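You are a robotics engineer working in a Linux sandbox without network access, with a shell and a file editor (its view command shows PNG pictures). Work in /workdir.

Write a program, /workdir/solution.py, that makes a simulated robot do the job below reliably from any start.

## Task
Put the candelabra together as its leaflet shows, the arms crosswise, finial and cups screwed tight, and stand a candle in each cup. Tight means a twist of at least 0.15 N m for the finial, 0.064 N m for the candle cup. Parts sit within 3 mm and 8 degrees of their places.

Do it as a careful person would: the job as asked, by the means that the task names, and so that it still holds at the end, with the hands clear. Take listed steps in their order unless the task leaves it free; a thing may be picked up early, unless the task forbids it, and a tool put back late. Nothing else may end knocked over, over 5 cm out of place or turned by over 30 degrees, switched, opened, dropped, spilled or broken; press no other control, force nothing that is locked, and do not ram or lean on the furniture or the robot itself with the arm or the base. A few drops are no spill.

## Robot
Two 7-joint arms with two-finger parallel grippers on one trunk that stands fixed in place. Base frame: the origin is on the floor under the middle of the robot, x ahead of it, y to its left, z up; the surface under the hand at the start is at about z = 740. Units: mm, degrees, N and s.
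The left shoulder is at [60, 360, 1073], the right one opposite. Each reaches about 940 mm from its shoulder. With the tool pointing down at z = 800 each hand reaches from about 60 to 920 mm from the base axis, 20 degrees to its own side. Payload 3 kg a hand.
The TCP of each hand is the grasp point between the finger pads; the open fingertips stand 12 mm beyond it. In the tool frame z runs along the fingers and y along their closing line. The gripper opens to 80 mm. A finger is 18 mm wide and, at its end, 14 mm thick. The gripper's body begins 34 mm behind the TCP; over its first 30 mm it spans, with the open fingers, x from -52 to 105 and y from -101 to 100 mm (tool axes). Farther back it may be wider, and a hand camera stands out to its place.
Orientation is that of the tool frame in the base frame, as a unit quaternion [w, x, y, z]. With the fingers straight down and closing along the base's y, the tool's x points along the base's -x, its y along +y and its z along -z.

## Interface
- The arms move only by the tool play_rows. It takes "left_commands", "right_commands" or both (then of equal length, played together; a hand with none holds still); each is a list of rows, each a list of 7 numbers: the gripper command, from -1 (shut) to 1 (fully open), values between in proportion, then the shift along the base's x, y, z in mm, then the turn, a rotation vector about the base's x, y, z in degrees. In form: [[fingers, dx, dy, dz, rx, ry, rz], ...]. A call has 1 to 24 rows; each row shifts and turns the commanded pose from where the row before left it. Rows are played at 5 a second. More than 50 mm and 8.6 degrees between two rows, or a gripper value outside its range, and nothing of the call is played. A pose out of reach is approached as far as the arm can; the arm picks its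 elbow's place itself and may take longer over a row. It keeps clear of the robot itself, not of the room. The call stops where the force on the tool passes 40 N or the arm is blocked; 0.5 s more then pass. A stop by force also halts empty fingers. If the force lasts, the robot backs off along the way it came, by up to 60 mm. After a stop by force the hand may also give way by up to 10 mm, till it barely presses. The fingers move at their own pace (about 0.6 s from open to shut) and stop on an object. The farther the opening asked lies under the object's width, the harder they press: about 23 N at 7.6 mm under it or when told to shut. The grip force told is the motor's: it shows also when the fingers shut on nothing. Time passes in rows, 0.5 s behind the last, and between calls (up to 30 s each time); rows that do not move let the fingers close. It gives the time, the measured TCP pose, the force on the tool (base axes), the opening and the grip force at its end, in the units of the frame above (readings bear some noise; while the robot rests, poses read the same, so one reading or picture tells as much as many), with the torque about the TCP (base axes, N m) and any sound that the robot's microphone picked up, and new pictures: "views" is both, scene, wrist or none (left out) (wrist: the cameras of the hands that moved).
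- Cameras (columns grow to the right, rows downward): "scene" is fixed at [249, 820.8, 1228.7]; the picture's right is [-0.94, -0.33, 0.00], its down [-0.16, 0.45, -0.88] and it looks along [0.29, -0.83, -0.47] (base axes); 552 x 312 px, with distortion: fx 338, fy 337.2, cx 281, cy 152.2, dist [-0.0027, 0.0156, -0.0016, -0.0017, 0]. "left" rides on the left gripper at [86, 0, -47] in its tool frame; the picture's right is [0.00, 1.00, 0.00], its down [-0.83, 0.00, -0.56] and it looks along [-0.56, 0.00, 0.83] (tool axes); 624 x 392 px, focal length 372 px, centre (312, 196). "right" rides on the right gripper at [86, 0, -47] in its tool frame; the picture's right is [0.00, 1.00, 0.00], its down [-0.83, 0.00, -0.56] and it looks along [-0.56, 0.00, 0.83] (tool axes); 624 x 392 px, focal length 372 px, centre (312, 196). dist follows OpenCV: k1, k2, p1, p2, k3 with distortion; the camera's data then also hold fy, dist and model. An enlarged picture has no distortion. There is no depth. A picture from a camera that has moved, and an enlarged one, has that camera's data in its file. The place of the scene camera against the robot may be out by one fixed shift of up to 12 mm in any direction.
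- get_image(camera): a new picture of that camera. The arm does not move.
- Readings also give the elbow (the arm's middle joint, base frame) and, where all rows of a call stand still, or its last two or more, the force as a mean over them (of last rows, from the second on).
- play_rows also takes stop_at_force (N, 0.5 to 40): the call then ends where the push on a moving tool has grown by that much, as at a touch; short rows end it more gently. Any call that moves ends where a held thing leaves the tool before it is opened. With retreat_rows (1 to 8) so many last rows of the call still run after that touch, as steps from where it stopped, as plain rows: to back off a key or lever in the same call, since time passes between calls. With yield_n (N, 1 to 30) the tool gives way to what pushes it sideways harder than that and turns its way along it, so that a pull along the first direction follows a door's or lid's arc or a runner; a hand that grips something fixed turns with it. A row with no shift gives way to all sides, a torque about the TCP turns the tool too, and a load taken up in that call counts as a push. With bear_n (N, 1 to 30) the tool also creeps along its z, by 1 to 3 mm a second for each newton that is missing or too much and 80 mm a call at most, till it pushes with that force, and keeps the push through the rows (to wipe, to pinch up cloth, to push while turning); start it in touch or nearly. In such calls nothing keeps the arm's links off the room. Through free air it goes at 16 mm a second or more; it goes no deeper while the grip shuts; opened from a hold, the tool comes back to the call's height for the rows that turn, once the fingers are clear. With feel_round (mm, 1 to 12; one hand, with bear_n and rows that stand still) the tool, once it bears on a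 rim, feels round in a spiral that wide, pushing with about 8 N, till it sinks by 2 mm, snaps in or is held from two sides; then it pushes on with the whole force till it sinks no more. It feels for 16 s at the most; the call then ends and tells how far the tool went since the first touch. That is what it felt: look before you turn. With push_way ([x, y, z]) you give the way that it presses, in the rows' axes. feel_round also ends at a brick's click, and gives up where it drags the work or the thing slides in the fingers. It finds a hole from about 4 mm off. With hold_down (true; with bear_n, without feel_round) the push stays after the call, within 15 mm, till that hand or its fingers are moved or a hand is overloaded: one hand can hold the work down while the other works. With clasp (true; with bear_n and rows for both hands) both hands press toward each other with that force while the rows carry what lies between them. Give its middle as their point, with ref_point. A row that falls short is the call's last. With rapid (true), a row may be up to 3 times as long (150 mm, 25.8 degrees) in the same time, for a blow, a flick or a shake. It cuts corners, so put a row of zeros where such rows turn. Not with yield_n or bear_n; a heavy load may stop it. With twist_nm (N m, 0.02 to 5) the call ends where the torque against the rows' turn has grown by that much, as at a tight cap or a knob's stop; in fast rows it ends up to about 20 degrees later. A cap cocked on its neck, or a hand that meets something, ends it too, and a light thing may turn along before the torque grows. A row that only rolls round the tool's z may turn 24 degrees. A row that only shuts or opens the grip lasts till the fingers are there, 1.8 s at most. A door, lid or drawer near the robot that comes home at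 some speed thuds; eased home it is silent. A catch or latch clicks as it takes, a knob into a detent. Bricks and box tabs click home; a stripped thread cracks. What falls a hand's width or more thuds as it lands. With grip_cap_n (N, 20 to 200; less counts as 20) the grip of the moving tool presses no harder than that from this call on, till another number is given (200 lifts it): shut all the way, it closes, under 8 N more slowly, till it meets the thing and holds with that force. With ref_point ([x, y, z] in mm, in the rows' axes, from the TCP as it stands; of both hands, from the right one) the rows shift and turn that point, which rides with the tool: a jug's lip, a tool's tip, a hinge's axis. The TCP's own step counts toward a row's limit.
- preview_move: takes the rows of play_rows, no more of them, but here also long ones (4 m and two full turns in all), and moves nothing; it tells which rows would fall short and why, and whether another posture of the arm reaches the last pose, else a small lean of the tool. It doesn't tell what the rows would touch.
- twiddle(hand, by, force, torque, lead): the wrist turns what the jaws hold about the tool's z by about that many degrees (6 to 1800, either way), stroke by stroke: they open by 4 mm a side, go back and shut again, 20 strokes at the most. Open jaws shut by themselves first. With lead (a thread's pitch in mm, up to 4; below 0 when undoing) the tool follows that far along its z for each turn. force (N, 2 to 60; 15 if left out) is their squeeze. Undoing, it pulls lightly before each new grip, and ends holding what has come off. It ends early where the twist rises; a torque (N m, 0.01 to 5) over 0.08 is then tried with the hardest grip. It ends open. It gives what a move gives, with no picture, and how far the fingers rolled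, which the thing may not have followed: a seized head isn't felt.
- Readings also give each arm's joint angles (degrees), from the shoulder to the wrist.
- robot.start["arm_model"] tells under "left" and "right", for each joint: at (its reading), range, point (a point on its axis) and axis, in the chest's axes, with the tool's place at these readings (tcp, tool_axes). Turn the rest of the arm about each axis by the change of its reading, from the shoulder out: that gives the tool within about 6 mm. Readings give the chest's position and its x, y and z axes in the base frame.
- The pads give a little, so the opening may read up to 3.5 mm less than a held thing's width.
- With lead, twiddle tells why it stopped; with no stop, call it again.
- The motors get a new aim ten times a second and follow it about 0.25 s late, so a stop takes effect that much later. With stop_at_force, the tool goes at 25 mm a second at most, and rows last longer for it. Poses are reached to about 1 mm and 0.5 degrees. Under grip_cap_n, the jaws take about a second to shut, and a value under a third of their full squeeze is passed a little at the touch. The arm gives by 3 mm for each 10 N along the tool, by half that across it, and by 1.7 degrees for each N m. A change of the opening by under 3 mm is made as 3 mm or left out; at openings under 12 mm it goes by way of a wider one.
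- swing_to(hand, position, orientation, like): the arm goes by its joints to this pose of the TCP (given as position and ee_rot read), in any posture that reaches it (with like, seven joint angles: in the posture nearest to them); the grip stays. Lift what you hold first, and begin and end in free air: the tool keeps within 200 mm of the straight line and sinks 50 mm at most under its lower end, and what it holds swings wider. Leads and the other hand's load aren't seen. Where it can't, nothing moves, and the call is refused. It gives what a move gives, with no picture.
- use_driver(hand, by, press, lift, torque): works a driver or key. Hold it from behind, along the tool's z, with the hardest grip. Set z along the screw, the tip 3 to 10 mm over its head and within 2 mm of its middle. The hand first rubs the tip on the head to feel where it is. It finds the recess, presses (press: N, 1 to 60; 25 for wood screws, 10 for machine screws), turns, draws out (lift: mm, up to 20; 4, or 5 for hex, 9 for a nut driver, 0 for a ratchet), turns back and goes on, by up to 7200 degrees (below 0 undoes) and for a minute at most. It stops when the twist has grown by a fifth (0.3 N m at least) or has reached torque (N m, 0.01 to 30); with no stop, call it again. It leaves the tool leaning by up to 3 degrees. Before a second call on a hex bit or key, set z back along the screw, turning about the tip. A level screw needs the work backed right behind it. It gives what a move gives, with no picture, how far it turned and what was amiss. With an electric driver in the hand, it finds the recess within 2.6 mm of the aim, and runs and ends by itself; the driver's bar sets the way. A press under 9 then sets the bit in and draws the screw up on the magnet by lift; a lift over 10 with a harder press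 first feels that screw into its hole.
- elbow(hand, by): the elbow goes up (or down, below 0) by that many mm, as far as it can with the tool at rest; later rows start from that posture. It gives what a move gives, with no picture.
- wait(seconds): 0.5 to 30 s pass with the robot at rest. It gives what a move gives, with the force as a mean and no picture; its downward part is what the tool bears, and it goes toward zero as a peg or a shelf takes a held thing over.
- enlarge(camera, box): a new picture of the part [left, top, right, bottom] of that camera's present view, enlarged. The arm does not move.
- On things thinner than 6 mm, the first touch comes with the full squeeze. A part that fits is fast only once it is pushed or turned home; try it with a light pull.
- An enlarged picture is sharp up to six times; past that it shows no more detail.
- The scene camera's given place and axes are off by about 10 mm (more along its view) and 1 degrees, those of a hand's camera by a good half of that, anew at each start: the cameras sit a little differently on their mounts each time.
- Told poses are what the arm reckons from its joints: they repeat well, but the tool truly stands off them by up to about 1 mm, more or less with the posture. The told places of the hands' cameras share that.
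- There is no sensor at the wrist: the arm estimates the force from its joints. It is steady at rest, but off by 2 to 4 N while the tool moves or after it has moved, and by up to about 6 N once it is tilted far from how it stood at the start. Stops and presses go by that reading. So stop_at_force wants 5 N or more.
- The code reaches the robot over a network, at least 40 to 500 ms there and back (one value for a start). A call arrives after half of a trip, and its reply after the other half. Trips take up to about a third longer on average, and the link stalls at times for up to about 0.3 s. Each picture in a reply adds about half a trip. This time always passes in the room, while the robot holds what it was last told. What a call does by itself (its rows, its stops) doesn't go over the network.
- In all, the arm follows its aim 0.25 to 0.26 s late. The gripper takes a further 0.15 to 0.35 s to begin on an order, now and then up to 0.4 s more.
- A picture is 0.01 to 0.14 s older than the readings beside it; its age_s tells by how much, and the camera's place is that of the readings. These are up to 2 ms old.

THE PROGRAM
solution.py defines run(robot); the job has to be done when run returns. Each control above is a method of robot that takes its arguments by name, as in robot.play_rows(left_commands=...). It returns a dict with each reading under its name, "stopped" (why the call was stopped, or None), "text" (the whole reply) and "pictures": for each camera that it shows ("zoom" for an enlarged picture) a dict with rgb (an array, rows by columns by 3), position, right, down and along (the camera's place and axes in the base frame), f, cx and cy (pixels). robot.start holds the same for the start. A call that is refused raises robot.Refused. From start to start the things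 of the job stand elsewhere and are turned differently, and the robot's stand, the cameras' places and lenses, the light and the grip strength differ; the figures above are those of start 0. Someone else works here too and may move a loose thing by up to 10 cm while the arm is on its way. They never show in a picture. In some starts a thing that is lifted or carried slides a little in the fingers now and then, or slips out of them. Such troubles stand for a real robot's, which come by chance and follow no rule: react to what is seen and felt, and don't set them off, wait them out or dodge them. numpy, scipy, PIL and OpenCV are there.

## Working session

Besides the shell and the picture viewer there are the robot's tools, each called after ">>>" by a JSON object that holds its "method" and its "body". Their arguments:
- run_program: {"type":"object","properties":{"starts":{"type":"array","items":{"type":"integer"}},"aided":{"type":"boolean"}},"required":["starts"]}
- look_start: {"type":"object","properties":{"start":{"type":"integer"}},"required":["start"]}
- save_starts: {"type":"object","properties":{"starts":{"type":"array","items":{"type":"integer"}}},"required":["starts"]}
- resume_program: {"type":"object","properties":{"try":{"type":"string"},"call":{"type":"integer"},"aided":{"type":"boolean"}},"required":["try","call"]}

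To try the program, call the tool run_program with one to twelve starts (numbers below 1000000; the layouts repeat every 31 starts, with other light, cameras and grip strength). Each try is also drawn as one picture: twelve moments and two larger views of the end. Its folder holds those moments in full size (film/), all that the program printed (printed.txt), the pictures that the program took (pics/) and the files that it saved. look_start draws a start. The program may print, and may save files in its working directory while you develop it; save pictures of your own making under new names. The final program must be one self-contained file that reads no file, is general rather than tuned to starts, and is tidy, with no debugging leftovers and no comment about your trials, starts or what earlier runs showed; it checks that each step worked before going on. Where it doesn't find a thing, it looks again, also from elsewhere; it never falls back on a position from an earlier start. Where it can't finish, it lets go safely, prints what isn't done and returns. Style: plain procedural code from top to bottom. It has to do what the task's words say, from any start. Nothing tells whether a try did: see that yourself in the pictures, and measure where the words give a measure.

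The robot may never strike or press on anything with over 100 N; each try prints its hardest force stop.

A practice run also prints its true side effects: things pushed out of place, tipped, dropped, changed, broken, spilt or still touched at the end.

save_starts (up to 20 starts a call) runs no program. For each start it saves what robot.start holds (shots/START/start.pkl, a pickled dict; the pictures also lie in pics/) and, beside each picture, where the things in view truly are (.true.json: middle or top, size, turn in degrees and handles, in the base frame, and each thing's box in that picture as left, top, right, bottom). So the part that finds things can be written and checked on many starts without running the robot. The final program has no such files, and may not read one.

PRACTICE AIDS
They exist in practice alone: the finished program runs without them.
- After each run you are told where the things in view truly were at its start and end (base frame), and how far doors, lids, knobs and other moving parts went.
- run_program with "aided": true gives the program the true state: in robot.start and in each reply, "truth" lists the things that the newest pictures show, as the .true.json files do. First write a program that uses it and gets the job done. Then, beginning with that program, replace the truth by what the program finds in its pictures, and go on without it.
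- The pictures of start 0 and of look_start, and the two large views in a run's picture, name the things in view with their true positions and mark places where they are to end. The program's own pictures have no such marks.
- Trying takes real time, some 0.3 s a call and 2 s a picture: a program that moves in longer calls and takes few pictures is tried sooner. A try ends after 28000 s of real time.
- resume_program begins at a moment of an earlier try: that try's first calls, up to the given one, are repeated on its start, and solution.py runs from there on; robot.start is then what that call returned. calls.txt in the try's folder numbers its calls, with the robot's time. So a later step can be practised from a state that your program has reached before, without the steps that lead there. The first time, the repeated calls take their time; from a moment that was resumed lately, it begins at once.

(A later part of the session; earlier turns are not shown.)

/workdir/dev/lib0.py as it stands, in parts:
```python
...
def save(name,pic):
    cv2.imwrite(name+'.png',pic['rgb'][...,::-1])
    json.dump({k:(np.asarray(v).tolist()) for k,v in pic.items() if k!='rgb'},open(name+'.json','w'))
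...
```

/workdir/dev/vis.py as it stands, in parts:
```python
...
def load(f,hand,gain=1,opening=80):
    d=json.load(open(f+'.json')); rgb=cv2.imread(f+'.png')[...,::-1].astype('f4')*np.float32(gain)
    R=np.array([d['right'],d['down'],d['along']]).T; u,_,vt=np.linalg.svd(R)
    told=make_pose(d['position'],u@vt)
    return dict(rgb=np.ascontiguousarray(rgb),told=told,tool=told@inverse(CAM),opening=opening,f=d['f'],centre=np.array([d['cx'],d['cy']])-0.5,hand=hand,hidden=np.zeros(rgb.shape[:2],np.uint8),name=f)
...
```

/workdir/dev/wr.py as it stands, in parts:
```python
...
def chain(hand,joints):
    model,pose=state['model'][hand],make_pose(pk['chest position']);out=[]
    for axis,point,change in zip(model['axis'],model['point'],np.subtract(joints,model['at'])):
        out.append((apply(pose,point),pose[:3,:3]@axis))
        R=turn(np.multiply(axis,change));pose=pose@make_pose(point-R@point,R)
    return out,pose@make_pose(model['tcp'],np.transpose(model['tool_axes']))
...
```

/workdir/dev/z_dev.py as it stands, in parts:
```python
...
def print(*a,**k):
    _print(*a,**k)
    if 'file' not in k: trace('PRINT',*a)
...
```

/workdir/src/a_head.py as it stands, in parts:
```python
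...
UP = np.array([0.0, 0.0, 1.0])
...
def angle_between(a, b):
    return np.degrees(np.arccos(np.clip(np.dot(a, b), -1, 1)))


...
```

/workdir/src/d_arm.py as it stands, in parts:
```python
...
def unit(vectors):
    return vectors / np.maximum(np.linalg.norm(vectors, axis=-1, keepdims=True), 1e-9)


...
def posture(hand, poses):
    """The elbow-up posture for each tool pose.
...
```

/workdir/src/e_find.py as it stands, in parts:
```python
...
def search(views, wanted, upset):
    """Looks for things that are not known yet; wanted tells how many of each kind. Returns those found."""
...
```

```bash
cd /workdir; cat src/h_act.py src/i_job.py dev/z_dev.py
```

```text
# ---------------------------------------------------------------- taking and setting down

def take(hand, thing, grasp, opening, width):
    """Shuts the fingers on a thing on the table, after a close look at it. Returns the tool's pose."""
    kind, before, planned = thing["kind"], thing["pose"], grasp
    state["failed"].append(planned)
    travel(hand, backed(grasp, HOVER), opening)
    if not confirm([look(hand)], thing, table_slack(kind, before)):
        lose(thing)
        raise Setback(f"the {kind} is not where it was seen")
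    grasp = thing["pose"] @ inverse(before) @ grasp
    if np.linalg.norm(grasp[:3, 3] - planned[:3, 3]) > 6:
        raise Setback(f"the {kind} has moved")
    settle(hand, backed(grasp, HOVER - 10))
    if feel(hand, (HOVER - 10) * grasp[:3, 2], 4) > 2.5:
        raise Setback(f"the hand met something on its way to the {kind}")
    tool = measured(hand)
    felt = set_fingers(hand, 0)
    trace("width", kind, hand, felt, reading(hand, "gripper_force"), tool_angles(hand, tool))
    if not -5.5 < felt - width < 2.5:
        raise Setback(f"the fingers missed the {kind}")
    state["failed"].pop()
    return tool


def pick(hand, thing, grasp, opening):
    """Takes a thing from the table and lifts it a little."""
    grip = inverse(take(hand, thing, grasp, opening, GRASP[thing["kind"]][0])) @ thing["pose"]
    along = grip[:3, 2] @ -grip[:3, 3]
    thing["grip"] = shifted(grip, [0, -(grip[1, 3] + along * grip[1, 2]), 0])
    state["held"][hand] = thing
    glide(hand, shifted(state["aim"][hand], UP * 30), 10)


def let_go(hand, opening):
    """Opens the fingers and draws the hand back along them."""
    state["held"].pop(hand, None)
    set_fingers(hand, opening)
    glide(hand, backed(state["aim"][hand], HOVER), 15)


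def set_down(hand, thing, pose, opening):
    """Lowers the held thing till it touches the table at that pose, and lets go."""
    travel(hand, shifted(pose @ inverse(thing["grip"]), UP * 62))
    confirm_grip([look(hand)], thing)
    glide(hand, shifted(pose @ inverse(thing["grip"]), UP * 60))
    left = feel(hand, -UP * 48, 5)
    left = left + 12 if left > 2.5 else feel(hand, -UP * 15, 1.5, 6) - 3
    trace("set down", thing["kind"], left)
    if left > 16:
        raise Setback(f"something is in the way of the {thing['kind']}")
    update(thing, grounded(thing["kind"], shifted(pose, (measured(hand) @ thing["grip"] - pose)[:3, 3])))
    let_go(hand, opening)


def make_room(thing, site):
    """Slides a thing that the hand can't get at into the open, or else takes a neighbour away."""
    plan = plan_drag(thing)
    if plan is not None:
        hand, grasp, width, step = plan
        trace("drag", thing["kind"], hand, grasp, step)
        take(hand, thing, grasp, width + 12, width)
        update(thing, shifted(thing["pose"], step * (1 - feel(hand, step, 4, 10) / np.linalg.norm(step))))
        let_go(hand, width + 12)
        if not confirm([look(hand)], thing, table_slack(thing["kind"], thing["pose"])):
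            lose(thing)
            raise Setback(f"the {thing['kind']} has swung round")
        return
    distances = [(np.linalg.norm(other["pose"][:2, 3] - thing["pose"][:2, 3]), other) for other in loose_things()]
    for distance, other in sorted(distances, key=lambda entry: entry[0]):
        if other is not thing and distance < 220 and shift(other, site):
            return
    raise Setback(f"there is no way to take the {thing['kind']}")


def shift(thing, site):
    """Brings a thing to a better place on the table. Tells whether the hand could get at it."""
    plan = plan_shift(thing, site)
    if plan is not None:
        hand, grasp, opening, pose = plan
        trace("shift", thing["kind"], hand, thing["pose"], pose)
        pick(hand, thing, grasp, opening)
        set_down(hand, thing, pose, opening)
    return plan is not None


def move_away(thing, site):
    for _ in range(4):
        if shift(thing, site):
            return
        make_room(thing, site)
    raise Setback(f"there is no way to take the {thing['kind']}")


def fetch(kind, hands):
    """Takes a part of that kind from above, after bringing it in or standing it up if need be."""
    site = things_of("post")[0]["pose"]
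    for _ in range(6):
        parts = [thing for thing in things_of(kind) if not thing["fixed"]]
        if not parts:
            raise Setback(f"the {kind} is not found")
        parts.sort(key=lambda thing: np.linalg.norm(thing["pose"][:2, 3] - site[:2, 3]))
        for thing in parts:
            for hand, grasp, opening in good_grasps(thing, (0,), hands) if tilt(thing["pose"]) < 20 else ():
                pick(hand, thing, grasp, opening)
                return hand, thing
        if not any(shift(thing, site) for thing in parts):
            make_room(parts[0], site)
    raise Setback(f"the {kind} can't be taken from above")


# ---------------------------------------------------------------- putting parts on

# For each threaded part: how high it rests on its stud before it is turned, the twist (N m) that
# ends the turning, the twist that is then felt with shut fingers, and the push down meanwhile.
THREAD = {"finial": (6.0, 0.2, 0.27, 2.5), "cup": (3.0, 0.14, 0.2, 0.0)}
PITCH = 1.0
PROBES = sorted(((1.3 * (i + j / 2), 1.126 * j) for i in range(-2, 3) for j in range(-2, 3) if abs(i + j) < 3),
                key=lambda probe: np.hypot(probe[0], 1.2 * probe[1]))


def turning_room(hand, kind, target, without):
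    """The widest range of yaws, as (highest, lowest), through which the open hand can turn over a part at the target."""
    point = apply(target, UP * GRASP[kind][1])
    about = heading(point - SHOULDER[hand]) + WRIST_MIDDLE[hand]
    yaws = about + np.arange(-155.0, 156.0, 5)
    poses = np.array([make_pose(point, tool_axes(yaw)) for yaw in yaws])
    free = strain(hand, poses) < 0.9
    if kind != "finial":
        free &= clearance(hand, poses, GRASP[kind][0] + 21, obstacles(without)) > 5
    labels, count = ndimage.label(free)
    if not count:
        return 0.0, 0.0
    widest = yaws[labels == np.argmax(np.bincount(labels)[1:]) + 1]
    return widest[-1], widest[0]


def placing_poses(hand, kind, grip, target):
    """The tool poses in reach that hold a part at the target, the handiest first."""
    yaws = (0, 180) if kind in SPAN else range(0, 360, 10)
    poses = np.array([target @ make_pose(0, turn(UP * yaw)) @ inverse(grip) for yaw in yaws])
    angles = np.array([tool_angles(hand, pose)[0] for pose in poses])
    effort = np.maximum(strain(hand, poses), strain(hand, np.array([shifted(pose, UP * 100) for pose in poses])))
    cost = 8 * effort + np.abs(angles - tool_angles(hand, state["aim"][hand])[0]) / 90
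    if kind in ("cup", "candle"):
        inward = heading(things_of("post")[0]["pose"][:3, 3] - target[:3, 3])
        cost += np.abs(wrap(angles - inward)) / 20 - clearance(hand, poses, GRASP[kind][0] + 14, obstacles())
    return [poses[i] for i in np.argsort(cost) if effort[i] < 1.1]


def able_hands(kind, target):
    """The hands that can put a part on at the target, and turn it there if it has a thread."""
    grip = inverse(make_pose(UP * GRASP[kind][1], tool_axes(0)))
    hands = [hand for hand in HANDS if placing_poses(hand, kind, grip, target)
             and (kind not in THREAD or np.subtract(*turning_room(hand, kind, target, ())) >= 35)]
    if not hands:
        raise Setback(f"the place of the {kind} is out of reach")
    return hands


def aim_at(hand, thing, base, offset, entry):
    """Looks at the base and the held thing from two sides. Returns the tool pose that seats the thing."""
    poses = placing_poses(hand, thing["kind"], thing["grip"], base["pose"] @ offset)
    if not poses:
        raise Setback(f"the place of the {thing['kind']} is out of reach")
    tool, views = poses[0], []
    spin = heading((inverse(base["pose"] @ offset) @ tool @ thing["grip"])[:3, 0])
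    sides = [lifted_clear(hand, shifted(tool, UP * (entry + 35) + 65 * side * tool[:3, 1]), reading(hand, "grip_width"))
             for side in (1, -1)]
    for pose in sorted(sides, key=lambda pose: np.linalg.norm(pose[:3, 3] - state["aim"][hand][:3, 3])):
        travel(hand, pose if strain(hand, pose[None])[0] < 1.1 else shifted(tool, UP * (entry + 70)))
        views.append(look(hand))
    slid = confirm_grip(views[-1:], thing)
    keep("aim", views)
    if slid > 8:
        raise Setback(f"the {thing['kind']} has slid in the fingers")
    confirm_stack(views)
    if base["kind"] != "post":
        confirm(views, base, [0.5, 0.5, 0, 0, 0, 1.0 * (base["kind"] in SPAN)])
    return base["pose"] @ offset @ make_pose(0, turn(UP * spin)) @ inverse(thing["grip"])


def put_on(hand, thing, base, offset):
    """Lowers the held thing over its post or stud, or into its cup, feeling for the way in."""
    kind = thing["kind"]
    entry = HEIGHT[base["kind"]] - offset[2, 3]
    seated = aim_at(hand, thing, base, offset, entry)
    travel(hand, shifted(seated, UP * (entry + 22)))
    thing.update(pose=base["pose"] @ offset, on=base, place=offset, fixed=True)
    lowest, enough = (THREAD[kind][0] - 1 if kind in THREAD else -1.0), 3.0
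    if base["kind"] == "post":
        lowest = max(lowest, base["pose"][2, 3] + HEIGHT["post"] - 31 - seated[2, 3])
    if kind == "candle":
        enough = entry - 6
    above = entry + 16
    glide(hand, shifted(seated, UP * above))
    for count, probe in enumerate(PROBES):
        settle(hand, shifted(seated, seated[:3, :2] @ probe + UP * above))
        left = feel(hand, UP * (lowest - above), 1.2 if kind in ("cup", "candle") else 2.0, 6)
        if left > enough and count % 6 == 0:
            depth = thing["grip"][2, 3]
            confirm_grip([look(hand)], thing)
            left -= thing["grip"][2, 3] - depth
            lowest += thing["grip"][2, 3] - depth
        trace("put on", kind, np.array(probe), "left", left, "above seat", lowest + left, reading(hand, "ft_force"))
        if left <= enough:
            return
        above = measured(hand)[2, 3] - seated[2, 3] + 4
        glide(hand, shifted(state["aim"][hand], UP * 4), 5)
    feel(hand, UP * (entry + 22 - above), 5)
    thing.update(on=None, fixed=False)
    raise Setback(f"the {kind} does not go on")


def feel_tight(hand, kind, yaw):
    """Grips a part hard and turns it on by small steps. Tells whether it has resisted with enough twist."""
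    _, _, twist, push = THREAD[kind]
    point = state["aim"][hand][:3, 3]
    glide(hand, make_pose(point, tool_axes(yaw + 4)))
    glide(hand, make_pose(point, tool_axes(yaw)))
    set_fingers(hand, 0)
    point = point - UP * push
    play(hand, [make_pose(point, tool_axes(yaw))] * 2)
    idle = reading(hand, "ft_torque")[2]
    for angle in np.cumsum(np.linspace(1.0, 3.0, 18 if kind == "finial" else 8)):
        play(hand, [make_pose(point, tool_axes(yaw - angle))] * 2)
        trace("   snug", angle, reading(hand, "ft_torque")[2] - idle, reading(hand, "ft_force"), reading(hand, "grip_width"))
        if reading(hand, "ft_torque")[2] - idle > twist:
            return True
    set_fingers(hand, GRASP[kind][0] + 12)
    return False


def screw(hand, thing, axis):
    """Turns a part that sits on its stud till it is tight. axis is a point on the stud's axis."""
    kind = thing["kind"]
    rest, twist = THREAD[kind][:2]
    highest, lowest = turning_room(hand, kind, thing["pose"], (thing,))
    height, turned, stops = thing["pose"][2, 3] + GRASP[kind][1] + rest, thing.get("turned", 0.0), 0
    needed = 360 * rest / PITCH
    trace("screw", kind, hand, highest, lowest)
    while not thing.get("tight"):
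        if turned > 1.7 * needed or highest - lowest < 25:
            raise Setback(f"the {kind} does not get tight")
        state["opening"][hand] = GRASP[kind][0] + 12
        glide(hand, make_pose([*axis[:2], height - min(turned, needed) / 360 * PITCH], tool_axes(highest)))
        reply = note(state["robot"].twiddle(hand=hand, by=float(highest - lowest), lead=PITCH, torque=twist))
        state["aim"][hand] = measured(hand)
        thing["turned"] = turned = turned + reply["fingers rolled"]
        stops = stops + 1 if reply["stopped"] else 0
        if reply["stopped"]:
            trace("   twiddle", turned, reply["stopped"], tool_angles(hand, measured(hand)))
            if "twist" not in reply["stopped"] and "too hard" not in reply["stopped"]:
                raise Setback(f"turning the {kind}: {reply['stopped']}")
            state["opening"][hand] = GRASP[kind][0] + 12
            thing["tight"] = feel_tight(hand, kind, min(highest - 5, (highest + lowest) / 2 + 10)) or stops == 3


def covered(view, thing):
    """Whether a thing that isn't brass hides the brass that it sits on."""
    points = apply(thing["pose"], ring(7.0, 5.0 if thing["kind"] == "bead" else 28.0))
    return np.mean(brassiness(sample(view["rgb"], project(view, camera_pose(view), points)[None])) > 0.2) < 0.3


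def height_over_seat(view, thing):
    """How far above its seat a part sits, or None if the view doesn't show it there."""
    if thing["kind"] in MATERIAL:
        return 0.0 if covered(view, thing) else None
    seat = thing["on"]["pose"] @ thing["place"]
    guesses = [shifted(seat, UP * rise) for rise in range(0, 70 if thing["on"]["kind"] == "post" else 1, 8)]
    pose = best_fit([view], thing, guesses, [0.2, 0.2, 5, 0, 0, 4 * (thing["kind"] in SPAN)], (8,))
    return None if pose is None else pose[2, 3] - seat[2, 3]


def inspect(hand, thing):
    """Looks at a part that was put on, from a second side if need be. Returns its height over its seat."""
    for attempt in range(3):
        if attempt or np.linalg.norm(state["aim"][hand][:2, 3] - thing["pose"][:2, 3]) > 10:
            yaw = heading(thing["pose"][:3, 3] - SHOULDER[hand]) + WRIST_MIDDLE[hand] + 70 * (attempt - 1)
            travel(hand, lifted_clear(hand, make_pose(thing["pose"][:3, 3] + UP * 120, tool_axes(yaw)), 60), 60)
        view = look(hand)
        keep("seat", [view])
        base, thing["on"] = thing["on"], None
        try:
            confirm_stack([view])
        finally:
            thing.update(on=base, pose=base["pose"] @ thing["place"])
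        rise = height_over_seat(view, thing)
        trace("seated", thing["kind"], rise)
        if rise is not None and rise < 2.5 + (thing["kind"] in THREAD and not thing.get("tight")) * 7:
            break
    if rise is None:
        forget(thing)
        raise Setback(f"the {thing['kind']} is not in its place")
    return rise


def mount(kind, base, offset):
    """Puts a part of that kind in its place on the base, and checks it. Returns the part."""
    target = base["pose"] @ offset
    thing = next((part for part in things_of(kind) if part.get("on") is base and np.allclose(part["place"], offset)), None)
    if thing is not None and thing.get("done"):
        return thing
    hands = able_hands(kind, target) if thing is None else [min(HANDS, key=lambda hand: -SIDE[hand] * target[1, 3])]
    if thing is None:
        hand, thing = fetch(kind, hands)
        put_on(hand, thing, base, offset)
        axis = (measured(hand) @ thing["grip"])[:3, 3]
        state["held"].pop(hand)
        set_fingers(hand, GRASP[kind][0] + 12)
    else:
        hand = hands[0]
        inspect(hand, thing)
        axis = thing["pose"][:3, 3]
        if kind in THREAD and not thing.get("tight"):
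            hand = max(HANDS, key=lambda hand: np.subtract(*turning_room(hand, kind, thing["pose"], (thing,))))
            grasp = make_pose(axis + UP * (GRASP[kind][1] + THREAD[kind][0]), tool_axes(np.mean(turning_room(hand, kind, thing["pose"], (thing,)))))
            travel(hand, backed(grasp, HOVER), GRASP[kind][0] + 14)
            if feel(hand, -UP * HOVER, 4) > 2.5:
                raise Setback(f"the hand met something on its way to the {kind}")
    if kind in THREAD and not thing.get("tight"):
        checkpoint("screw")
        screw(hand, thing, axis)
    let_go(hand, GRASP[kind][0] + 12)
    if inspect(hand, thing) > 2.5:
        raise Setback(f"the {kind} sits too high")
    thing["done"] = True
    return thing


# ---------------------------------------------------------------- the job

def free_hand(hand):
    """Gets a hand out of wherever it is: it keeps hold of a loose part and lets go of anything else."""
    thing = state["held"].get(hand)
    loose = thing is not None and (thing["kind"] == "post" or not thing["fixed"])
    if loose and abs(reading(hand, "grip_width") - GRASP[thing["kind"]][0]) < 7:
        feel(hand, UP * 30, 5, 15)
        return
    if thing is not None:
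        state["held"].pop(hand)
        lose(thing)
    if state["opening"][hand] == 0:
        set_fingers(hand, min(reading(hand, "grip_width") + 14, 80))
    if state["aim"][hand][2, 3] < 1000:
        feel(hand, -HOVER * state["aim"][hand][:3, 2], 5, 15)


def put_aside(hand):
    """Sets what the hand holds down on a free spot."""
    thing = state["held"][hand]
    site = choose_site() if thing["kind"] == "post" else things_of("post")[0]["pose"]
    grasp, opening = state["aim"][hand], GRASP[thing["kind"]][0] + 20
    update(thing, grasp @ thing["grip"])
    if tilt(thing["pose"]) > 20 and thing["kind"] in TILTS and (righting(thing, grasp) @ grasp[:3, 2])[2] > -0.45:
        rotation = turn(unit(np.cross(thing["pose"][:3, 2], UP)) * (tilt(thing["pose"]) - 90))
    else:
        rotation = righting(thing, grasp)
    pose = set_down_pose(hand, thing, grasp, opening, rotation, site)
    if pose is None:
        raise Setback(f"there is no free spot for the {thing['kind']}")
    set_down(hand, thing, pose, opening)


def recover():
    """After a setback: frees the hands, looks where things are now, and sets down what is held."""
    busy = [hand for hand in HANDS if not np.allclose(state["aim"][hand], PARK[hand], atol=5)]
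    for hand in busy:
        free_hand(hand)
    if things_of("post"):
        look_around(busy[0] if busy else HANDS[0])
    for hand in list(state["held"]):
        put_aside(hand)


def persist(step, *arguments):
    """Does a step, looking again and trying anew after each setback."""
    for attempt in range(7):
        try:
            if attempt:
                recover()
            return step(*arguments)
        except Setback as setback:
            print(f"setback: {setback}")
            last = setback
    raise last


def begin():
    """Stands the foot where both hands can work on it, and puts the first part on."""
    post = things_of("post")[0]
    if len(riders(post)) == 1:
        site = choose_site()
        trace("site", site)
        for thing in in_the_way(site):
            move_away(thing, site)
        if np.linalg.norm(site[:2, 3] - post["pose"][:2, 3]) > 5:
            move_away(post, site)
        align_cameras()
        checkpoint("site")
    mount("bell cover", post, make_pose(UP * SEAT["bell cover"]))


def build():
    persist(begin)
    post = things_of("post")[0]
    for kind, seat in SEAT.items():
        persist(mount, kind, post, make_pose(UP * seat, turn(UP * 90 * (kind == "short arm"))))
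        checkpoint(kind)
    cups = []
    for kind in SPAN:
        for end in (1, -1):
            cups.append(persist(mount, "cup", things_of(kind)[0], make_pose([end * SPAN[kind], 0, DISH_TOP])))
            checkpoint("cup")
    for cup in cups:
        persist(mount, "candle", cup, make_pose(UP * CUP_FLOOR))
    checkpoint("end")


def undone():
    """The parts that are not known to be in place."""
    counts = {kind: count - sum(thing.get("done", False) for thing in things_of(kind)) for kind, count in COUNT.items()}
    return ", ".join(f"{count} x {kind}" for kind, count in counts.items() if count and kind != "foot")


def retire(hand):
    """Sets down what the hand still holds, and takes it clear of the table."""
    try:
        if not np.allclose(state["aim"][hand], PARK[hand], atol=5):
            free_hand(hand)
        if hand in state["held"]:
            put_aside(hand)
        travel(hand, PARK[hand], 80)
    except Setback as setback:
        print(f"the {hand} hand has stopped: {setback}")


def run(robot):
    state.clear()
    state.update(robot=robot, reply=robot.start, model=robot.start["arm_model"], things=[], held={}, gain={}, doubt=9.0,
                 mount={}, failed=[], opening={hand: 80 for hand in HANDS})
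    state["aim"] = {hand: measured(hand) for hand in HANDS}
    for hand in HANDS:
        make_view(hand, robot.start["pictures"][hand])
    try:
        persist(survey)
        build()
        print("the candelabra is complete")
    except Setback as setback:
        print(f"not finished, as {setback}; not in place: {undone()}")
    for hand in HANDS if things_of("post") else ():
        retire(hand)


# ================================================================ development only
import pickle, traceback
DEV={'j':open('joints.txt','w'),'n':0,'log':open('log.txt','w'),'k':0}
def fmt(a):
    if isinstance(a,np.ndarray) and a.shape==(4,4):
        return '<%.1f,%.1f,%.1f y%.1f t%.1f>'%(*a[:3,3],heading(a[:3,0]) if tilt(a)<45 or tilt(a)>135 else heading(a[:3,2]),tilt(a))
    if isinstance(a,np.ndarray): return str(a.round(1).tolist())
    if isinstance(a,(float,np.floating)): return '%.2f'%a
    return str(a)
def trace(*a):
    print('#%d t%.0f'%(DEV['n'],state['reply']['time_s']),*map(fmt,a),file=DEV['log'],flush=True)
def slim(): return {k:v for k,v in state.items() if k not in('robot','reply')}
def checkpoint(name):
    pickle.dump(slim(),open('cp_%d.pkl'%DEV['n'],'wb'));trace('CHECKPOINT',name);truth_line()
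def keep(name,views):
    if name=='aim':
        T=DEV.get('truth') or [];trace('   truth',*['%s%s y%d'%(t['name'][-6:],[int(v) for v in t['centre']],t['yaw']) for t in T if 'foot' in t['name'] or ('arm' in t['name'] and t['centre'][2]>790)])
    pickle.dump((slim(),[dict(v,rgb=v['rgb'].astype('f2')) for v in views]),open('%s_%d.pkl'%(name,DEV['n']),'wb'))
def truth_line(r=60):
    T=DEV.get('truth')
    if T and things_of('post'):
        p=things_of('post')[0]['pose'][:2,3]
        trace('  truth',*['%s%s y%d t%d z%s'%(t['name'][-6:],[int(v) for v in t['centre'][:2]],t['yaw'],t['tilt'],t['foot_top_z'][0]) for t in T if np.hypot(*(t['centre'][:2]-p))<110 and (t['foot_top_z'][0]>745 or 'foot' in t['name'])])
class Spy:
    def __init__(s,r): s.r=r;s.start=r.start;s.Refused=r.Refused
    def __getattr__(s,name):
        def f(**k):
            if state['reply']['time_s']>DEV.get('cap',2500): raise RuntimeError('dev time cap')
            r=getattr(s.r,name)(**k);DEV['n']+=1
            if name not in('get_image','wait'):
                for h in HANDS:
                    if k.get('hand')==h or h+'_commands' in k:
                        w,x,y,z=r[h+'_ee_rot'];P=make_pose(r[h+'_position'],Rotation.from_quat([x,y,z,w]).as_matrix())
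                        _print(DEV['n'],name[:5],h[0],'%.0f'%r['time_s'],fmt(P[:3,3]),fmt(tool_angles(h,P)),'e',np.round(r[h+'_elbow']).astype(int).tolist(),'j',np.round(r[h+'_joint angles']).astype(int).tolist(),'F',r[h+'_ft_force'],r[h+'_ft_torque'][2],'w',r[h+'_grip_width'],file=DEV['j'],flush=True)
            if r.get('truth'):DEV['truth']=r['truth']
            extra=[l for l in r['text'].split('\n') if l and not l.startswith(('left_','right_','chest','time_s','left joints','right joints','stops so'))]
            if extra and name in('play_rows','wait','swing_to') : trace('   reply',[l[:260] for l in extra])
            return r
        return f
_print=print
def print(*a,**k):
    _print(*a,**k)
    if 'file' not in k: trace('PRINT',*a)
_run=run
def resume(robot,path,n):
    state.update(pickle.load(open(path,'rb')));state.update(robot=Spy(robot),reply=robot.start);DEV['n']=n
def run(robot):
    try: experiment(robot) if 'experiment' in globals() else _run(Spy(robot))
    except Exception: traceback.print_exc()
```

```bash
cd /workdir; cat dev/wr.py dev/lg.sh dev/lf.sh dev/jl.sh; ls runs | tail -14; grep -h -i "leant" runs/026_start{37,39,43}/log.txt | cut -c1-330 | head -20
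```

```text
from vis import *
import pickle,re
pk=pickle.load(open('/workdir/shots/0/start.pkl','rb'));state['model']=pk['arm_model'];state['reply']=pk
def chain(hand,joints):
    model,pose=state['model'][hand],make_pose(pk['chest position']);out=[]
    for axis,point,change in zip(model['axis'],model['point'],np.subtract(joints,model['at'])):
        out.append((apply(pose,point),pose[:3,:3]@axis))
        R=turn(np.multiply(axis,change));pose=pose@make_pose(point-R@point,R)
    return out,pose@make_pose(model['tcp'],np.transpose(model['tool_axes']))
def line(run,n):
    for l in open(f'/workdir/runs/{run}/joints.txt'):
        if l.startswith(f'{n} '): return ('left' if l.split()[2]=='l' else 'right'),eval(re.search(r' j (\[[^]]*\])',l)[1])
if __name__=='__main__':
  for a in sys.argv[1:]:
    run,n,x,y=a.split(',');h,j=line('026_start'+run,n);c,T=chain(h,j);top=np.array([float(x),float(y),885])
    W,ax6=c[5];ax5=c[4][1];side=np.cross(ax5,ax6)
    d=top-W;P=posture(h,T[None])[2][0]
    print(a,'wrist',W.round(),'model',P[0].round(),'bulge dir',unit(P[1]-P[0])@ax6,'post top in link5 (along,j6,side)',np.round([d@ax5,d@ax6,d@side]),'model gaps',(np.linalg.norm(P[:3]-top,axis=1)-WRIST_RADII).round())
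#!/bin/bash
# lg.sh RUN [from] [to]: compact log
awk -v a=${2:-0} -v b=${3:-99999} '{n=substr($1,2)+0; if(n>=a&&n<=b) print}' /workdir/runs/$1/log.txt | grep -vE "elbow|   fit (post|long arm|short arm) (0\.[789]|1\.0)|  truth a foot.*cover" | sed -E "s/\(. the force on the tool changed.*//; s/hand\): the force on the tool changed.*/force/" | cut -c1-${W:-150}
#!/bin/bash
# lf.sh RUN PATTERN [count]: log from the first line matching the pattern on
awk -v p="$2" '$0~p{f=1} f' /workdir/runs/$1/log.txt | grep -vE "elbow|   fit (post|long arm|short arm) (0\.[789]|1\.0)|  truth a foot|stopped in row.*force on" | cut -c1-${W:-140} | head -${3:-30}
#!/bin/bash
# jl.sh RUN from to
awk -v a=$2 -v b=$3 '$1>=a && $1<=b' /workdir/runs/$1/joints.txt | sed -E 's/([0-9])\.[0-9]([],])/\1\2/g; s/, /,/g; s/play_ //' | cut -c1-130
025_start3
025_start5
026_start31
026_start32
026_start33
026_start35
026_start37
026_start38
026_start39
026_start40
026_start41
026_start42
026_start43
026_start57
#463 t755    reply ['the right forearm leant on something, up to 45 N', 'hardest press of base, trunk or arm so far: 38 N', 'stopped in row 8 (right hand): the arm was blocked (forearm on something outside); the commanded pose is now the measured one']
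#697 t1201    reply ['the right forearm leant on something, up to 45 N', 'hardest press of base, trunk or arm so far: 44 N', 'stopped in row 5 (right hand): the arm was blocked (forearm on something outside); the commanded pose is now the measured one']
#698 t1202    reply ['the right forearm leant on something, up to 16 N', 'hardest press of base, trunk or arm so far: 44 N']
#743 t1291    reply ['the right forearm leant on something, up to 14 N', 'hardest press of base, trunk or arm so far: 44 N']
#744 t1293    reply ['the right forearm leant on something, up to 18 N', 'hardest press of base, trunk or arm so far: 44 N']
#745 t1294    reply ['the right forearm leant on something, up to 26 N', 'hardest press of base, trunk or arm so far: 44 N']
#746 t1295    reply ['the right forearm leant on something, up to 45 N', 'hardest press of base, trunk or arm so far: 44 N', 'stopped in row 3 (right hand): the arm was blocked (forearm on something outside); the commanded pose is now the measured one']
#747 t1296    reply ['the right forearm leant on something, up to 15 N', 'hardest press of base, trunk or arm so far: 44 N']
#344 t520    reply ['the left forearm leant on something, up to 26 N']
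#345 t523    reply ['the left forearm leant on something, up to 26 N']
#347 t524    reply ['the left forearm leant on something, up to 44 N', 'hardest press of base, trunk or arm so far: 43 N', 'stopped in row 2 (left hand): the arm was blocked (forearm on something outside); the commanded pose is now the measured one']
#348 t525    reply ['the left forearm leant on something, up to 15 N', 'hardest press of base, trunk or arm so far: 43 N']
#552 t911    reply ['the left forearm leant on something, up to 17 N', 'hardest press of base, trunk or arm so far: 43 N']
#553 t912    reply ['the left forearm leant on something, up to 44 N', 'hardest press of base, trunk or arm so far: 43 N', 'stopped in row 3 (left hand): the arm was blocked (forearm on something outside); the commanded pose is now the measured one']
#554 t914    reply ['the left forearm leant on something, up to 5 N', 'hardest press of base, trunk or arm so far: 43 N']
#301 t444    reply ['the left forearm leant on something, up to 25 N', 'stopped in row 10 (left hand): the arm was blocked (forearm on something outside); the commanded pose is now the measured one']
```

```bash
cd /workdir; python3 - <<'E'
import pickle,numpy as np
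s=pickle.load(open('shots/0/start.pkl','rb'))
for h in('left','right'):
    m=s['arm_model'][h]
    for k,v in m.items(): print(h,k,np.round(np.array(v,float),2).tolist())
E
```

```text
left at [31.83, -15.52, 8.91, 133.5, 2.64, 61.82, 39.27]
left range [[-164.0, 164.0], [-99.0, 99.0], [-164.0, 164.0], [6.0, 174.0], [-164.0, 164.0], [-33.0, 179.0], [-209.0, 119.0]]
left point [[60.0, 360.0, 0.0], [60.0, 360.0, 0.0], [-11.9, 404.6, 304.5], [48.1, 352.3, 326.3], [338.5, 111.0, 217.9], [338.5, 111.0, 217.9], [406.8, 55.4, 111.0]]
left axis [[0.0, 0.0, -1.0], [0.53, 0.85, 0.0], [0.23, -0.14, -0.96], [0.65, 0.76, 0.04], [-0.68, 0.56, 0.47], [0.63, 0.78, 0.0], [-0.0, -0.0, 1.0]]
left slides [0.0, 0.0, 0.0, 0.0, 0.0, 0.0, 0.0]
left tcp [406.9, 55.5, 11.0]
left tool_axes [[-1.0, -0.0, -0.0], [-0.0, 1.0, 0.0], [0.0, 0.0, -1.0]]
right at [-5.42, -26.69, -0.11, 142.52, -0.04, 64.15, -5.49]
right range [[-164.0, 164.0], [-99.0, 99.0], [-164.0, 164.0], [6.0, 174.0], [-164.0, 164.0], [-33.0, 179.0], [-209.0, 119.0]]
right point [[60.0, -360.0, 0.0], [60.0, -360.0, 0.0], [-81.3, -346.6, 282.3], [-7.9, -353.7, 319.4], [371.9, -390.3, 226.3], [371.9, -390.3, 226.3], [459.5, -398.7, 119.4]]
right axis [[0.0, 0.0, 1.0], [0.09, 1.0, 0.0], [-0.45, 0.04, 0.89], [0.1, 1.0, 0.0], [0.9, -0.09, -0.44], [0.1, 1.0, 0.0], [0.0, 0.0, -1.0]]
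right slides [0.0, 0.0, 0.0, 0.0, 0.0, 0.0, 0.0]
right tcp [459.6, -398.7, 19.4]
right tool_axes [[-1.0, 0.0, -0.0], [0.0, 1.0, 0.0], [0.0, 0.0, -1.0]]
```

```bash
cd /workdir/dev; for r in 37 39 43; do grep -E "site|truth a foot" ../runs/026_start$r/log.txt | sed -n '1,3p' | cut -c1-160; done; ./jl.sh 026_start37 461 463;./jl.sh 026_start37 695 697;./jl.sh 026_start37 742 746; ./jl.sh 026_start39 343 347;./jl.sh 026_start39 551 553; ./jl.sh 026_start43 299 301
```

```text
#59 t88 site <490.0,120.0,740.0 y0.0 t0.0>
#134 t232 CHECKPOINT site
#134 t232   truth a foot[491, 120] y-180 t0 z740.0
#57 t72 site <520.0,-60.0,740.0 y0.0 t0.0>
#157 t240 CHECKPOINT site
#157 t240   truth a foot[520, -59] y0 t0 z740.0
#57 t73 site <550.0,-60.0,740.0 y0.0 t0.0>
#132 t198 CHECKPOINT site
#132 t198   truth a foot[550, -61] y-90 t0 z740.0
461 r 753 [654,15,799] [-23,29,0] e [181,-76,1179] j [78,60,-47,100,26,24,53] F [-1,-0,2] -0.05 w 50.0
462 r 755 [654,15,799] [-23,29,0] e [181,-76,1180] j [78,60,-47,100,26,24,53] F [-1,-0,2] -0.06 w 50.0
463 r 758 [659,9,793] [-23,29,0] e [188,-78,1178] j [76,61,-45,100,27,22,52] F [-0,0,-0] -0.09 w 50.0
696 r 1201 [650,8,807] [-23,28,-0] e [150,-56,1151] j [86,68,-56,100,47,30,40] F [-2,0,0] 0.03 w 50.4
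697 r 1202 [658,11,802] [-23,29,0] e [158,-57,1146] j [84,68,-55,98,47,29,40] F [-1,-0,0] -0.05 w 50.4
743 r 1293 [651,-7,800] [-23,30,0] e [140,-49,1132] j [88,72,-59,101,56,30,35] F [-1,0,2] -0.06 w 50.8
744 r 1294 [651,-7,800] [-23,30,0] e [140,-49,1132] j [88,72,-59,101,56,30,34] F [-2,0,2] -0.06 w 50.8
745 r 1295 [651,-7,800] [-23,30,0] e [140,-49,1132] j [88,72,-59,101,56,30,34] F [-2,0,2] -0.08 w 50.8
746 r 1296 [654,-4,801] [-23,30,1] e [142,-50,1133] j [88,72,-59,100,56,30,34] F [-1,-0,1] -0.18 w 50.8
343 l 520 [693,28,815] [-10,24,-0] e [262,162,1236] j [51,46,-22,103,25,11,4] F [-0,-1,-1] 0.02 w 50.2
344 l 523 [689,26,812] [20,30,-0] e [204,89,1184] j [73,60,-46,100,31,21,42] F [-2,-2,0] -0.02 w 50.2
347 l 525 [693,24,810] [20,28,0] e [209,91,1183] j [72,60,-46,98,30,23,41] F [-1,-2,0] -0.14 w 50.2
552 l 912 [691,30,810] [19,28,-0] e [187,71,1156] j [78,66,-54,98,49,27,29] F [-2,-0,0] -0.11 w 50.7
553 l 914 [694,28,811] [19,28,-0] e [189,72,1156] j [78,66,-53,97,50,26,29] F [-2,0,1] -0.09 w 50.7
299 l 443 [731,-38,799] [-127,-29,0] e [323,174,1128] j [34,66,4,57,-39,62,-72] F [1,-0,0] 0.14 w 51.7
300 l 444 [731,-37,800] [-127,-29,0] e [323,175,1130] j [34,65,4,57,-39,62,-72] F [1,-1,0] 0.08 w 51.7
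301 l 447 [743,-26,779] [-127,-29,0] e [329,178,1109] j [33,69,4,54,-39,61,-73] F [1,-2,0] 0.08 w 51.7
```

```bash
cd /workdir/dev; python3 wr.py 37,463,491,120 37,697,491,120 37,746,491,120 39,344,520,-59 39,553,520,-59 43,301,550,-61
cat > wr2.py <<'E'
from wr import *
import glob
rows=[]
for f in sorted(glob.glob('/workdir/runs/026_*/joints.txt')):
    for l in open(f):
        h='left' if l.split()[2]=='l' else 'right';j=eval(re.search(r' j (\[[^]]*\])',l)[1])
        c,T=chain(h,j);W,ax6=c[5]
        reach,last,P,down,side=posture(h,T[None]);fl=T[:3,3]-207*T[:3,2]
        a=np.degrees(np.arctan2(np.cross(unit(fl-P[0,0]),unit(fl-W))@T[:3,2],unit(fl-P[0,0])@unit(fl-W)))
        rows.append((angle_between(T[:3,2],-UP),down[0],side[0],a,T[2,3],j[2],unit(P[0,1]-P[0,0])@ax6,h=='left',j[5],j[4]))
R=np.array(rows);np.save('wr2.npy',R);print(len(R))
for lo,hi in((0,5),(5,20),(20,33),(33,47),(47,70)):
  for dl,dh in((-1,.1),(.1,.3),(.3,.5),(.5,.7),(.7,1.1)):
    m=(R[:,0]>=lo)&(R[:,0]<hi)&(R[:,1]>=dl)&(R[:,1]<dh)&(R[:,4]<950)
    if m.any():print('tilt',lo,hi,'down',dl,dh,'n',m.sum(),'err',np.percentile(abs(R[m,3]),[50,95,100]).round(),'j3',np.percentile(abs(R[m,5]),[50,95,100]).round(),'side max',R[m,2].max().round(2))
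print('bulge dot',[np.percentile(R[R[:,7]==k,6],[1,50,99]).round(2) for k in(0,1)])
E
python3 wr2.py
```

```text
37,463,491,120 wrist [495.  -3. 939.] model [540. -42. 971.] bulge dir 0.7091825180049002 post top in link5 (along,j6,side) [ 36. 126.  31.] model gaps [128. 105. 199.]
37,697,491,120 wrist [490.  18. 950.] model [538. -37. 986.] bulge dir 0.5725420493749536 post top in link5 (along,j6,side) [ 38. 114. -11.] model gaps [131. 105. 205.]
37,746,491,120 wrist [481.  15. 942.] model [533. -48. 985.] bulge dir 0.44884761270215556 post top in link5 (along,j6,side) [ 36. 114.  -9.] model gaps [138. 117. 212.]
39,344,520,-59 wrist [519.  28. 953.] model [561.  76. 985.] bulge dir 0.6724587125094489 post top in link5 (along,j6,side) [ -45. -101.    5.] model gaps [111. 161. 185.]
39,553,520,-59 wrist [521.  11. 955.] model [565.  75. 989.] bulge dir 0.5405612694997515 post top in link5 (along,j6,side) [-39. -83.  39.] model gaps [114. 165. 187.]
43,301,550,-61 wrist [627. -37. 970.] model [624. -39. 968.] bulge dir 0.9988153191772396 post top in link5 (along,j6,side) [  -7. -109.   43.] model gaps [ 51. 110.  89.]
7052
tilt 0 5 down -1 0.1 n 12 err [3. 8. 8.] j3 [1. 2. 2.] side max 0.01
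tilt 0 5 down 0.1 0.3 n 117 err [ 3. 17. 24.] j3 [ 3. 19. 24.] side max 0.05
tilt 0 5 down 0.3 0.5 n 570 err [ 2. 11. 18.] j3 [ 4. 18. 38.] side max 0.04
tilt 0 5 down 0.5 0.7 n 2201 err [ 2. 14. 28.] j3 [ 5. 31. 69.] side max 0.09
tilt 0 5 down 0.7 1.1 n 2014 err [ 3. 22. 25.] j3 [ 7. 43. 56.] side max 0.06
tilt 5 20 down 0.1 0.3 n 11 err [12. 32. 49.] j3 [13. 29. 43.] side max 0.24
tilt 5 20 down 0.3 0.5 n 119 err [24. 27. 27.] j3 [30. 33. 34.] side max 0.33
tilt 5 20 down 0.5 0.7 n 46 err [11. 24. 25.] j3 [18. 34. 36.] side max 0.33
tilt 5 20 down 0.7 1.1 n 3 err [ 1. 10. 11.] j3 [ 3. 26. 29.] side max 0.21
tilt 20 33 down -1 0.1 n 10 err [ 4. 26. 37.] j3 [ 5. 17. 22.] side max 0.21
tilt 20 33 down 0.1 0.3 n 35 err [24. 64. 64.] j3 [25. 59. 60.] side max 0.48
tilt 20 33 down 0.3 0.5 n 51 err [21. 55. 62.] j3 [39. 58. 64.] side max 0.54
tilt 20 33 down 0.5 0.7 n 7 err [ 6. 28. 37.] j3 [18. 42. 53.] side max 0.5
tilt 20 33 down 0.7 1.1 n 34 err [ 5. 13. 13.] j3 [13. 26. 27.] side max 0.51
tilt 33 47 down 0.1 0.3 n 16 err [ 5. 29. 29.] j3 [ 3. 45. 45.] side max 0.61
tilt 33 47 down 0.3 0.5 n 28 err [ 4. 26. 29.] j3 [ 4. 49. 50.] side max 0.66
tilt 33 47 down 0.5 0.7 n 9 err [1. 2. 2.] j3 [10. 18. 18.] side max 0.66
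tilt 33 47 down 0.7 1.1 n 5 err [2. 3. 3.] j3 [7. 8. 8.] side max 0.28
tilt 47 70 down 0.1 0.3 n 7 err [2. 2. 2.] j3 [ 8. 14. 17.] side max 0.82
tilt 47 70 down 0.3 0.5 n 11 err [9. 9. 9.] j3 [32. 36. 36.] side max 0.88
tilt 47 70 down 0.5 0.7 n 23 err [2. 4. 5.] j3 [ 6. 18. 22.] side max 0.82
tilt 47 70 down 0.7 1.1 n 18 err [ 2. 12. 12.] j3 [ 6. 25. 26.] side max 0.7
bulge dot [array([0.89, 1.  , 1.  ]), array([0.91, 1.  , 1.  ])]
```

```bash
cd /workdir/dev; cat t7.py; python3 - <<'E'
import json,glob
for s in range(31):
    seen={}
    for f in glob.glob(f'/workdir/shots/{s}/**/*.true.json',recursive=True):
        d=json.load(open(f))
        for t in (d if isinstance(d,list) else d.get('things',d)):
            if 'finial' in t['name'] or 'foot' in t['name']: seen[t['name'][-6:]]=([int(v) for v in t['centre'][:2]],int(t['yaw']),int(t.get('tilt',0)))
    print(s,seen)
E
```

```text
from vis import *
import pickle
R=pickle.load(open('rooms.pkl','rb'))
def scene(s):
    reset();tb,e,L=R[s]
    state['table']=dict(right=-650 if tb['right']<-625 else -600,left=490 if tb['right']<-625 else 540,front=min(tb['front'],300) if s<12 else 300)
    if L: p=make_pose([L[0]['centre'][0]-94,L[0]['centre'][1],740],turn(UP*(L[0]['yaw']+90)))
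    elif e: p=e[0]
    else: p=make_pose([900,-40,740])
    state['things']=[dict(kind='leaflet',pose=p,fixed=True)]
    for u in truth(s):
        k=u['kind']
        if k=='leaflet':continue
        p=resting(k,u['centre'],u['yaw']+180,90) if k=='finial' else resting(k,u['centre'],u['yaw'])
        state['things'].append(dict(kind=k,pose=p,fixed=k=='foot'))
        if k=='foot': state['things'].append(dict(kind='post',pose=p,fixed=True));state['things'][-2]['on']=state['things'][-1]
    state['aim']=dict(PARK)
def go(hand,goal,op,log):
    if route(hand,state['aim'][hand],goal,op,held_load(hand),2.5) is None: log.append('NOROUTE');print(hand,state['aim'][hand][:3,3].round(),tool_angles(hand,state['aim'][hand]).round(),goal[:3,3].round(),tool_angles(hand,goal).round())
    state['aim']=dict(PARK);state['aim'][hand]=goal
def shift(t,site,log):
    p=plan_shift(t,site)
    if p is None and (d:=plan_drag(t)):
        log.append(f"drag {t['kind']} {d[0]} {tool_angles(d[0],d[1])[0]:.0f} {d[3].round()}");t['pose']=shifted(t['pose'],d[3]);p=plan_shift(t,site)
    if p is None: log.append(f"CANNOT {t['kind']} {t['pose'][:2,3].round()}");return False
    hand,g,op,pose=p;go(hand,backed(g,HOVER),op,log);t['grip']=inverse(g)@t['pose'];state['held'][hand]=t;state['aim'][hand]=shifted(g,UP*20)
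    if t['kind']=='post': things_of('foot')[0]['pose']=pose
    tool=pose@inverse(t['grip']);go(hand,shifted(tool,UP*25),op,log);state['held']={}
    log.append(f"{t['kind'][:4]}({tool_angles(hand,g)[1]:.0f}>{tool_angles(hand,tool)[1]:.0f})"+(f"{hand[0]}{pose[:2,3].round()}{heading(pose[:3,2]):.0f}" if tilt(pose)>45 else ''));t['pose']=pose;state['aim'][hand]=backed(tool,HOVER);return True
if __name__=='__main__':
  for s in map(int,sys.argv[1:]):
    scene(s);t0=time.process_time();log=[]
    site=choose_site()
    for t in in_the_way(site): shift(t,site,log)
    post=things_of('post')[0]
    if np.linalg.norm(site[:3,3]-post['pose'][:3,3])>1: shift(post,site,log)
    log.append('|')
    for part in finished(site)[2:]:
        c=[t for t in loose_things() if t['kind']==part['kind']]
        if not c: log.append('absent');continue
        t=min(c,key=lambda t:np.linalg.norm(t['pose'][:2,3]-site[:2,3]))
        H=able_hands(part['kind'],part['pose'])
        if len(H)<2: log.append('only'+H[0]+part['kind'])
        for k in range(4):
            G=good_grasps(t,(0,),H) if tilt(t['pose'])<20 else []
            if G:
                hand,g,op=G[0];go(hand,backed(g,HOVER),op,log)
                c=clearance(hand,[g],op,obstacles([t]))[0]
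                if c<8: log.append(f"tight {t['kind']} {c:.0f}")
                t['grip']=inverse(g)@t['pose'];state['held'][hand]=t;state['aim'][hand]=shifted(g,UP*20)
                go(hand,lifted_clear(hand,shifted(placing_poses(hand,t['kind'],t['grip'],part['pose'])[0],UP*40),30),30,log);state['held']={}
                if t['kind'] in THREAD: log.append('w%d'%np.subtract(*turning_room(hand,t['kind'],part['pose'],())))
                break
            if not shift(t,site,log):break
        t['pose']=part['pose'];t['fixed']=True
    print(s,site[:2,3].round(),round(heading(site[:3,0])),' '.join(log),round(time.process_time()-t0))
0 {'a foot': ([473, -125], 38, 0), 'finial': ([629, 307], 16, 90)}
1 {'a foot': ([585, -59], -85, 0), 'finial': ([624, 268], -56, 90)}
2 {'a foot': ([501, 171], -179, 0), 'finial': ([611, 273], 123, 90)}
3 {'a foot': ([615, -89], -78, 0), 'finial': ([817, 368], 51, 90)}
4 {'a foot': ([792, -81], 101, 0), 'finial': ([481, 196], -12, 90)}
5 {'a foot': ([719, -6], -36, 0), 'finial': ([642, 161], -106, 90)}
6 {'a foot': ([796, -29], -76, 0), 'finial': ([672, 46], -53, 90)}
7 {'a foot': ([740, -83], 11, 0), 'finial': ([416, 123], -78, 90)}
8 {'a foot': ([679, -106], 8, 0), 'finial': ([689, 14], 50, 90)}
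9 {'a foot': ([576, -145], -18, 0), 'finial': ([657, 196], -29, 90)}
10 {'a foot': ([613, -17], -114, 0), 'finial': ([722, 422], -26, 90)}
11 {'a foot': ([646, -25], -178, 0), 'finial': ([515, -72], 55, 90)}
12 {'a foot': ([635, -69], -77, 0), 'finial': ([478, 161], 177, 90)}
13 {'a foot': ([694, 23], -166, 0), 'finial': ([656, 270], -128, 90)}
14 {'a foot': ([486, -19], 75, 0), 'finial': ([430, 293], 135, 90)}
15 {'a foot': ([658, -87], -5, 0), 'finial': ([519, 180], -174, 90)}
16 {'a foot': ([667, -65], -79, 0), 'finial': ([565, 414], 35, 90)}
17 {'a foot': ([671, -135], -51, 0), 'finial': ([625, 274], 47, 90)}
18 {'a foot': ([782, -51], -74, 0), 'finial': ([580, 254], 6, 90)}
19 {'a foot': ([675, -42], -91, 0), 'finial': ([612, 385], -142, 90)}
20 {'a foot': ([720, -70], -109, 0), 'finial': ([487, 77], 133, 90)}
21 {'a foot': ([691, -200], 160, 0), 'finial': ([554, 289], -159, 90)}
22 {'a foot': ([555, -230], 101, 0), 'finial': ([652, 199], 54, 90)}
23 {'a foot': ([651, -61], 78, 0), 'finial': ([825, 411], -82, 90)}
24 {'a foot': ([479, -177], -95, 0), 'finial': ([701, -37], -16, 90)}
25 {'a foot': ([664, -85], -104, 0), 'finial': ([441, 186], 10, 90)}
26 {'a foot': ([725, -40], -90, 0), 'finial': ([792, 355], -127, 90)}
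27 {'a foot': ([757, -26], 101, 0), 'finial': ([676, 114], 0, 90)}
28 {'a foot': ([627, -112], 167, 0), 'finial': ([402, 138], 55, 90)}
29 {'a foot': ([728, -185], -35, 0), 'finial': ([744, 75], -142, 90)}
30 {'a foot': ([567, -249], -166, 0), 'finial': ([682, -8], 105, 90)}
```

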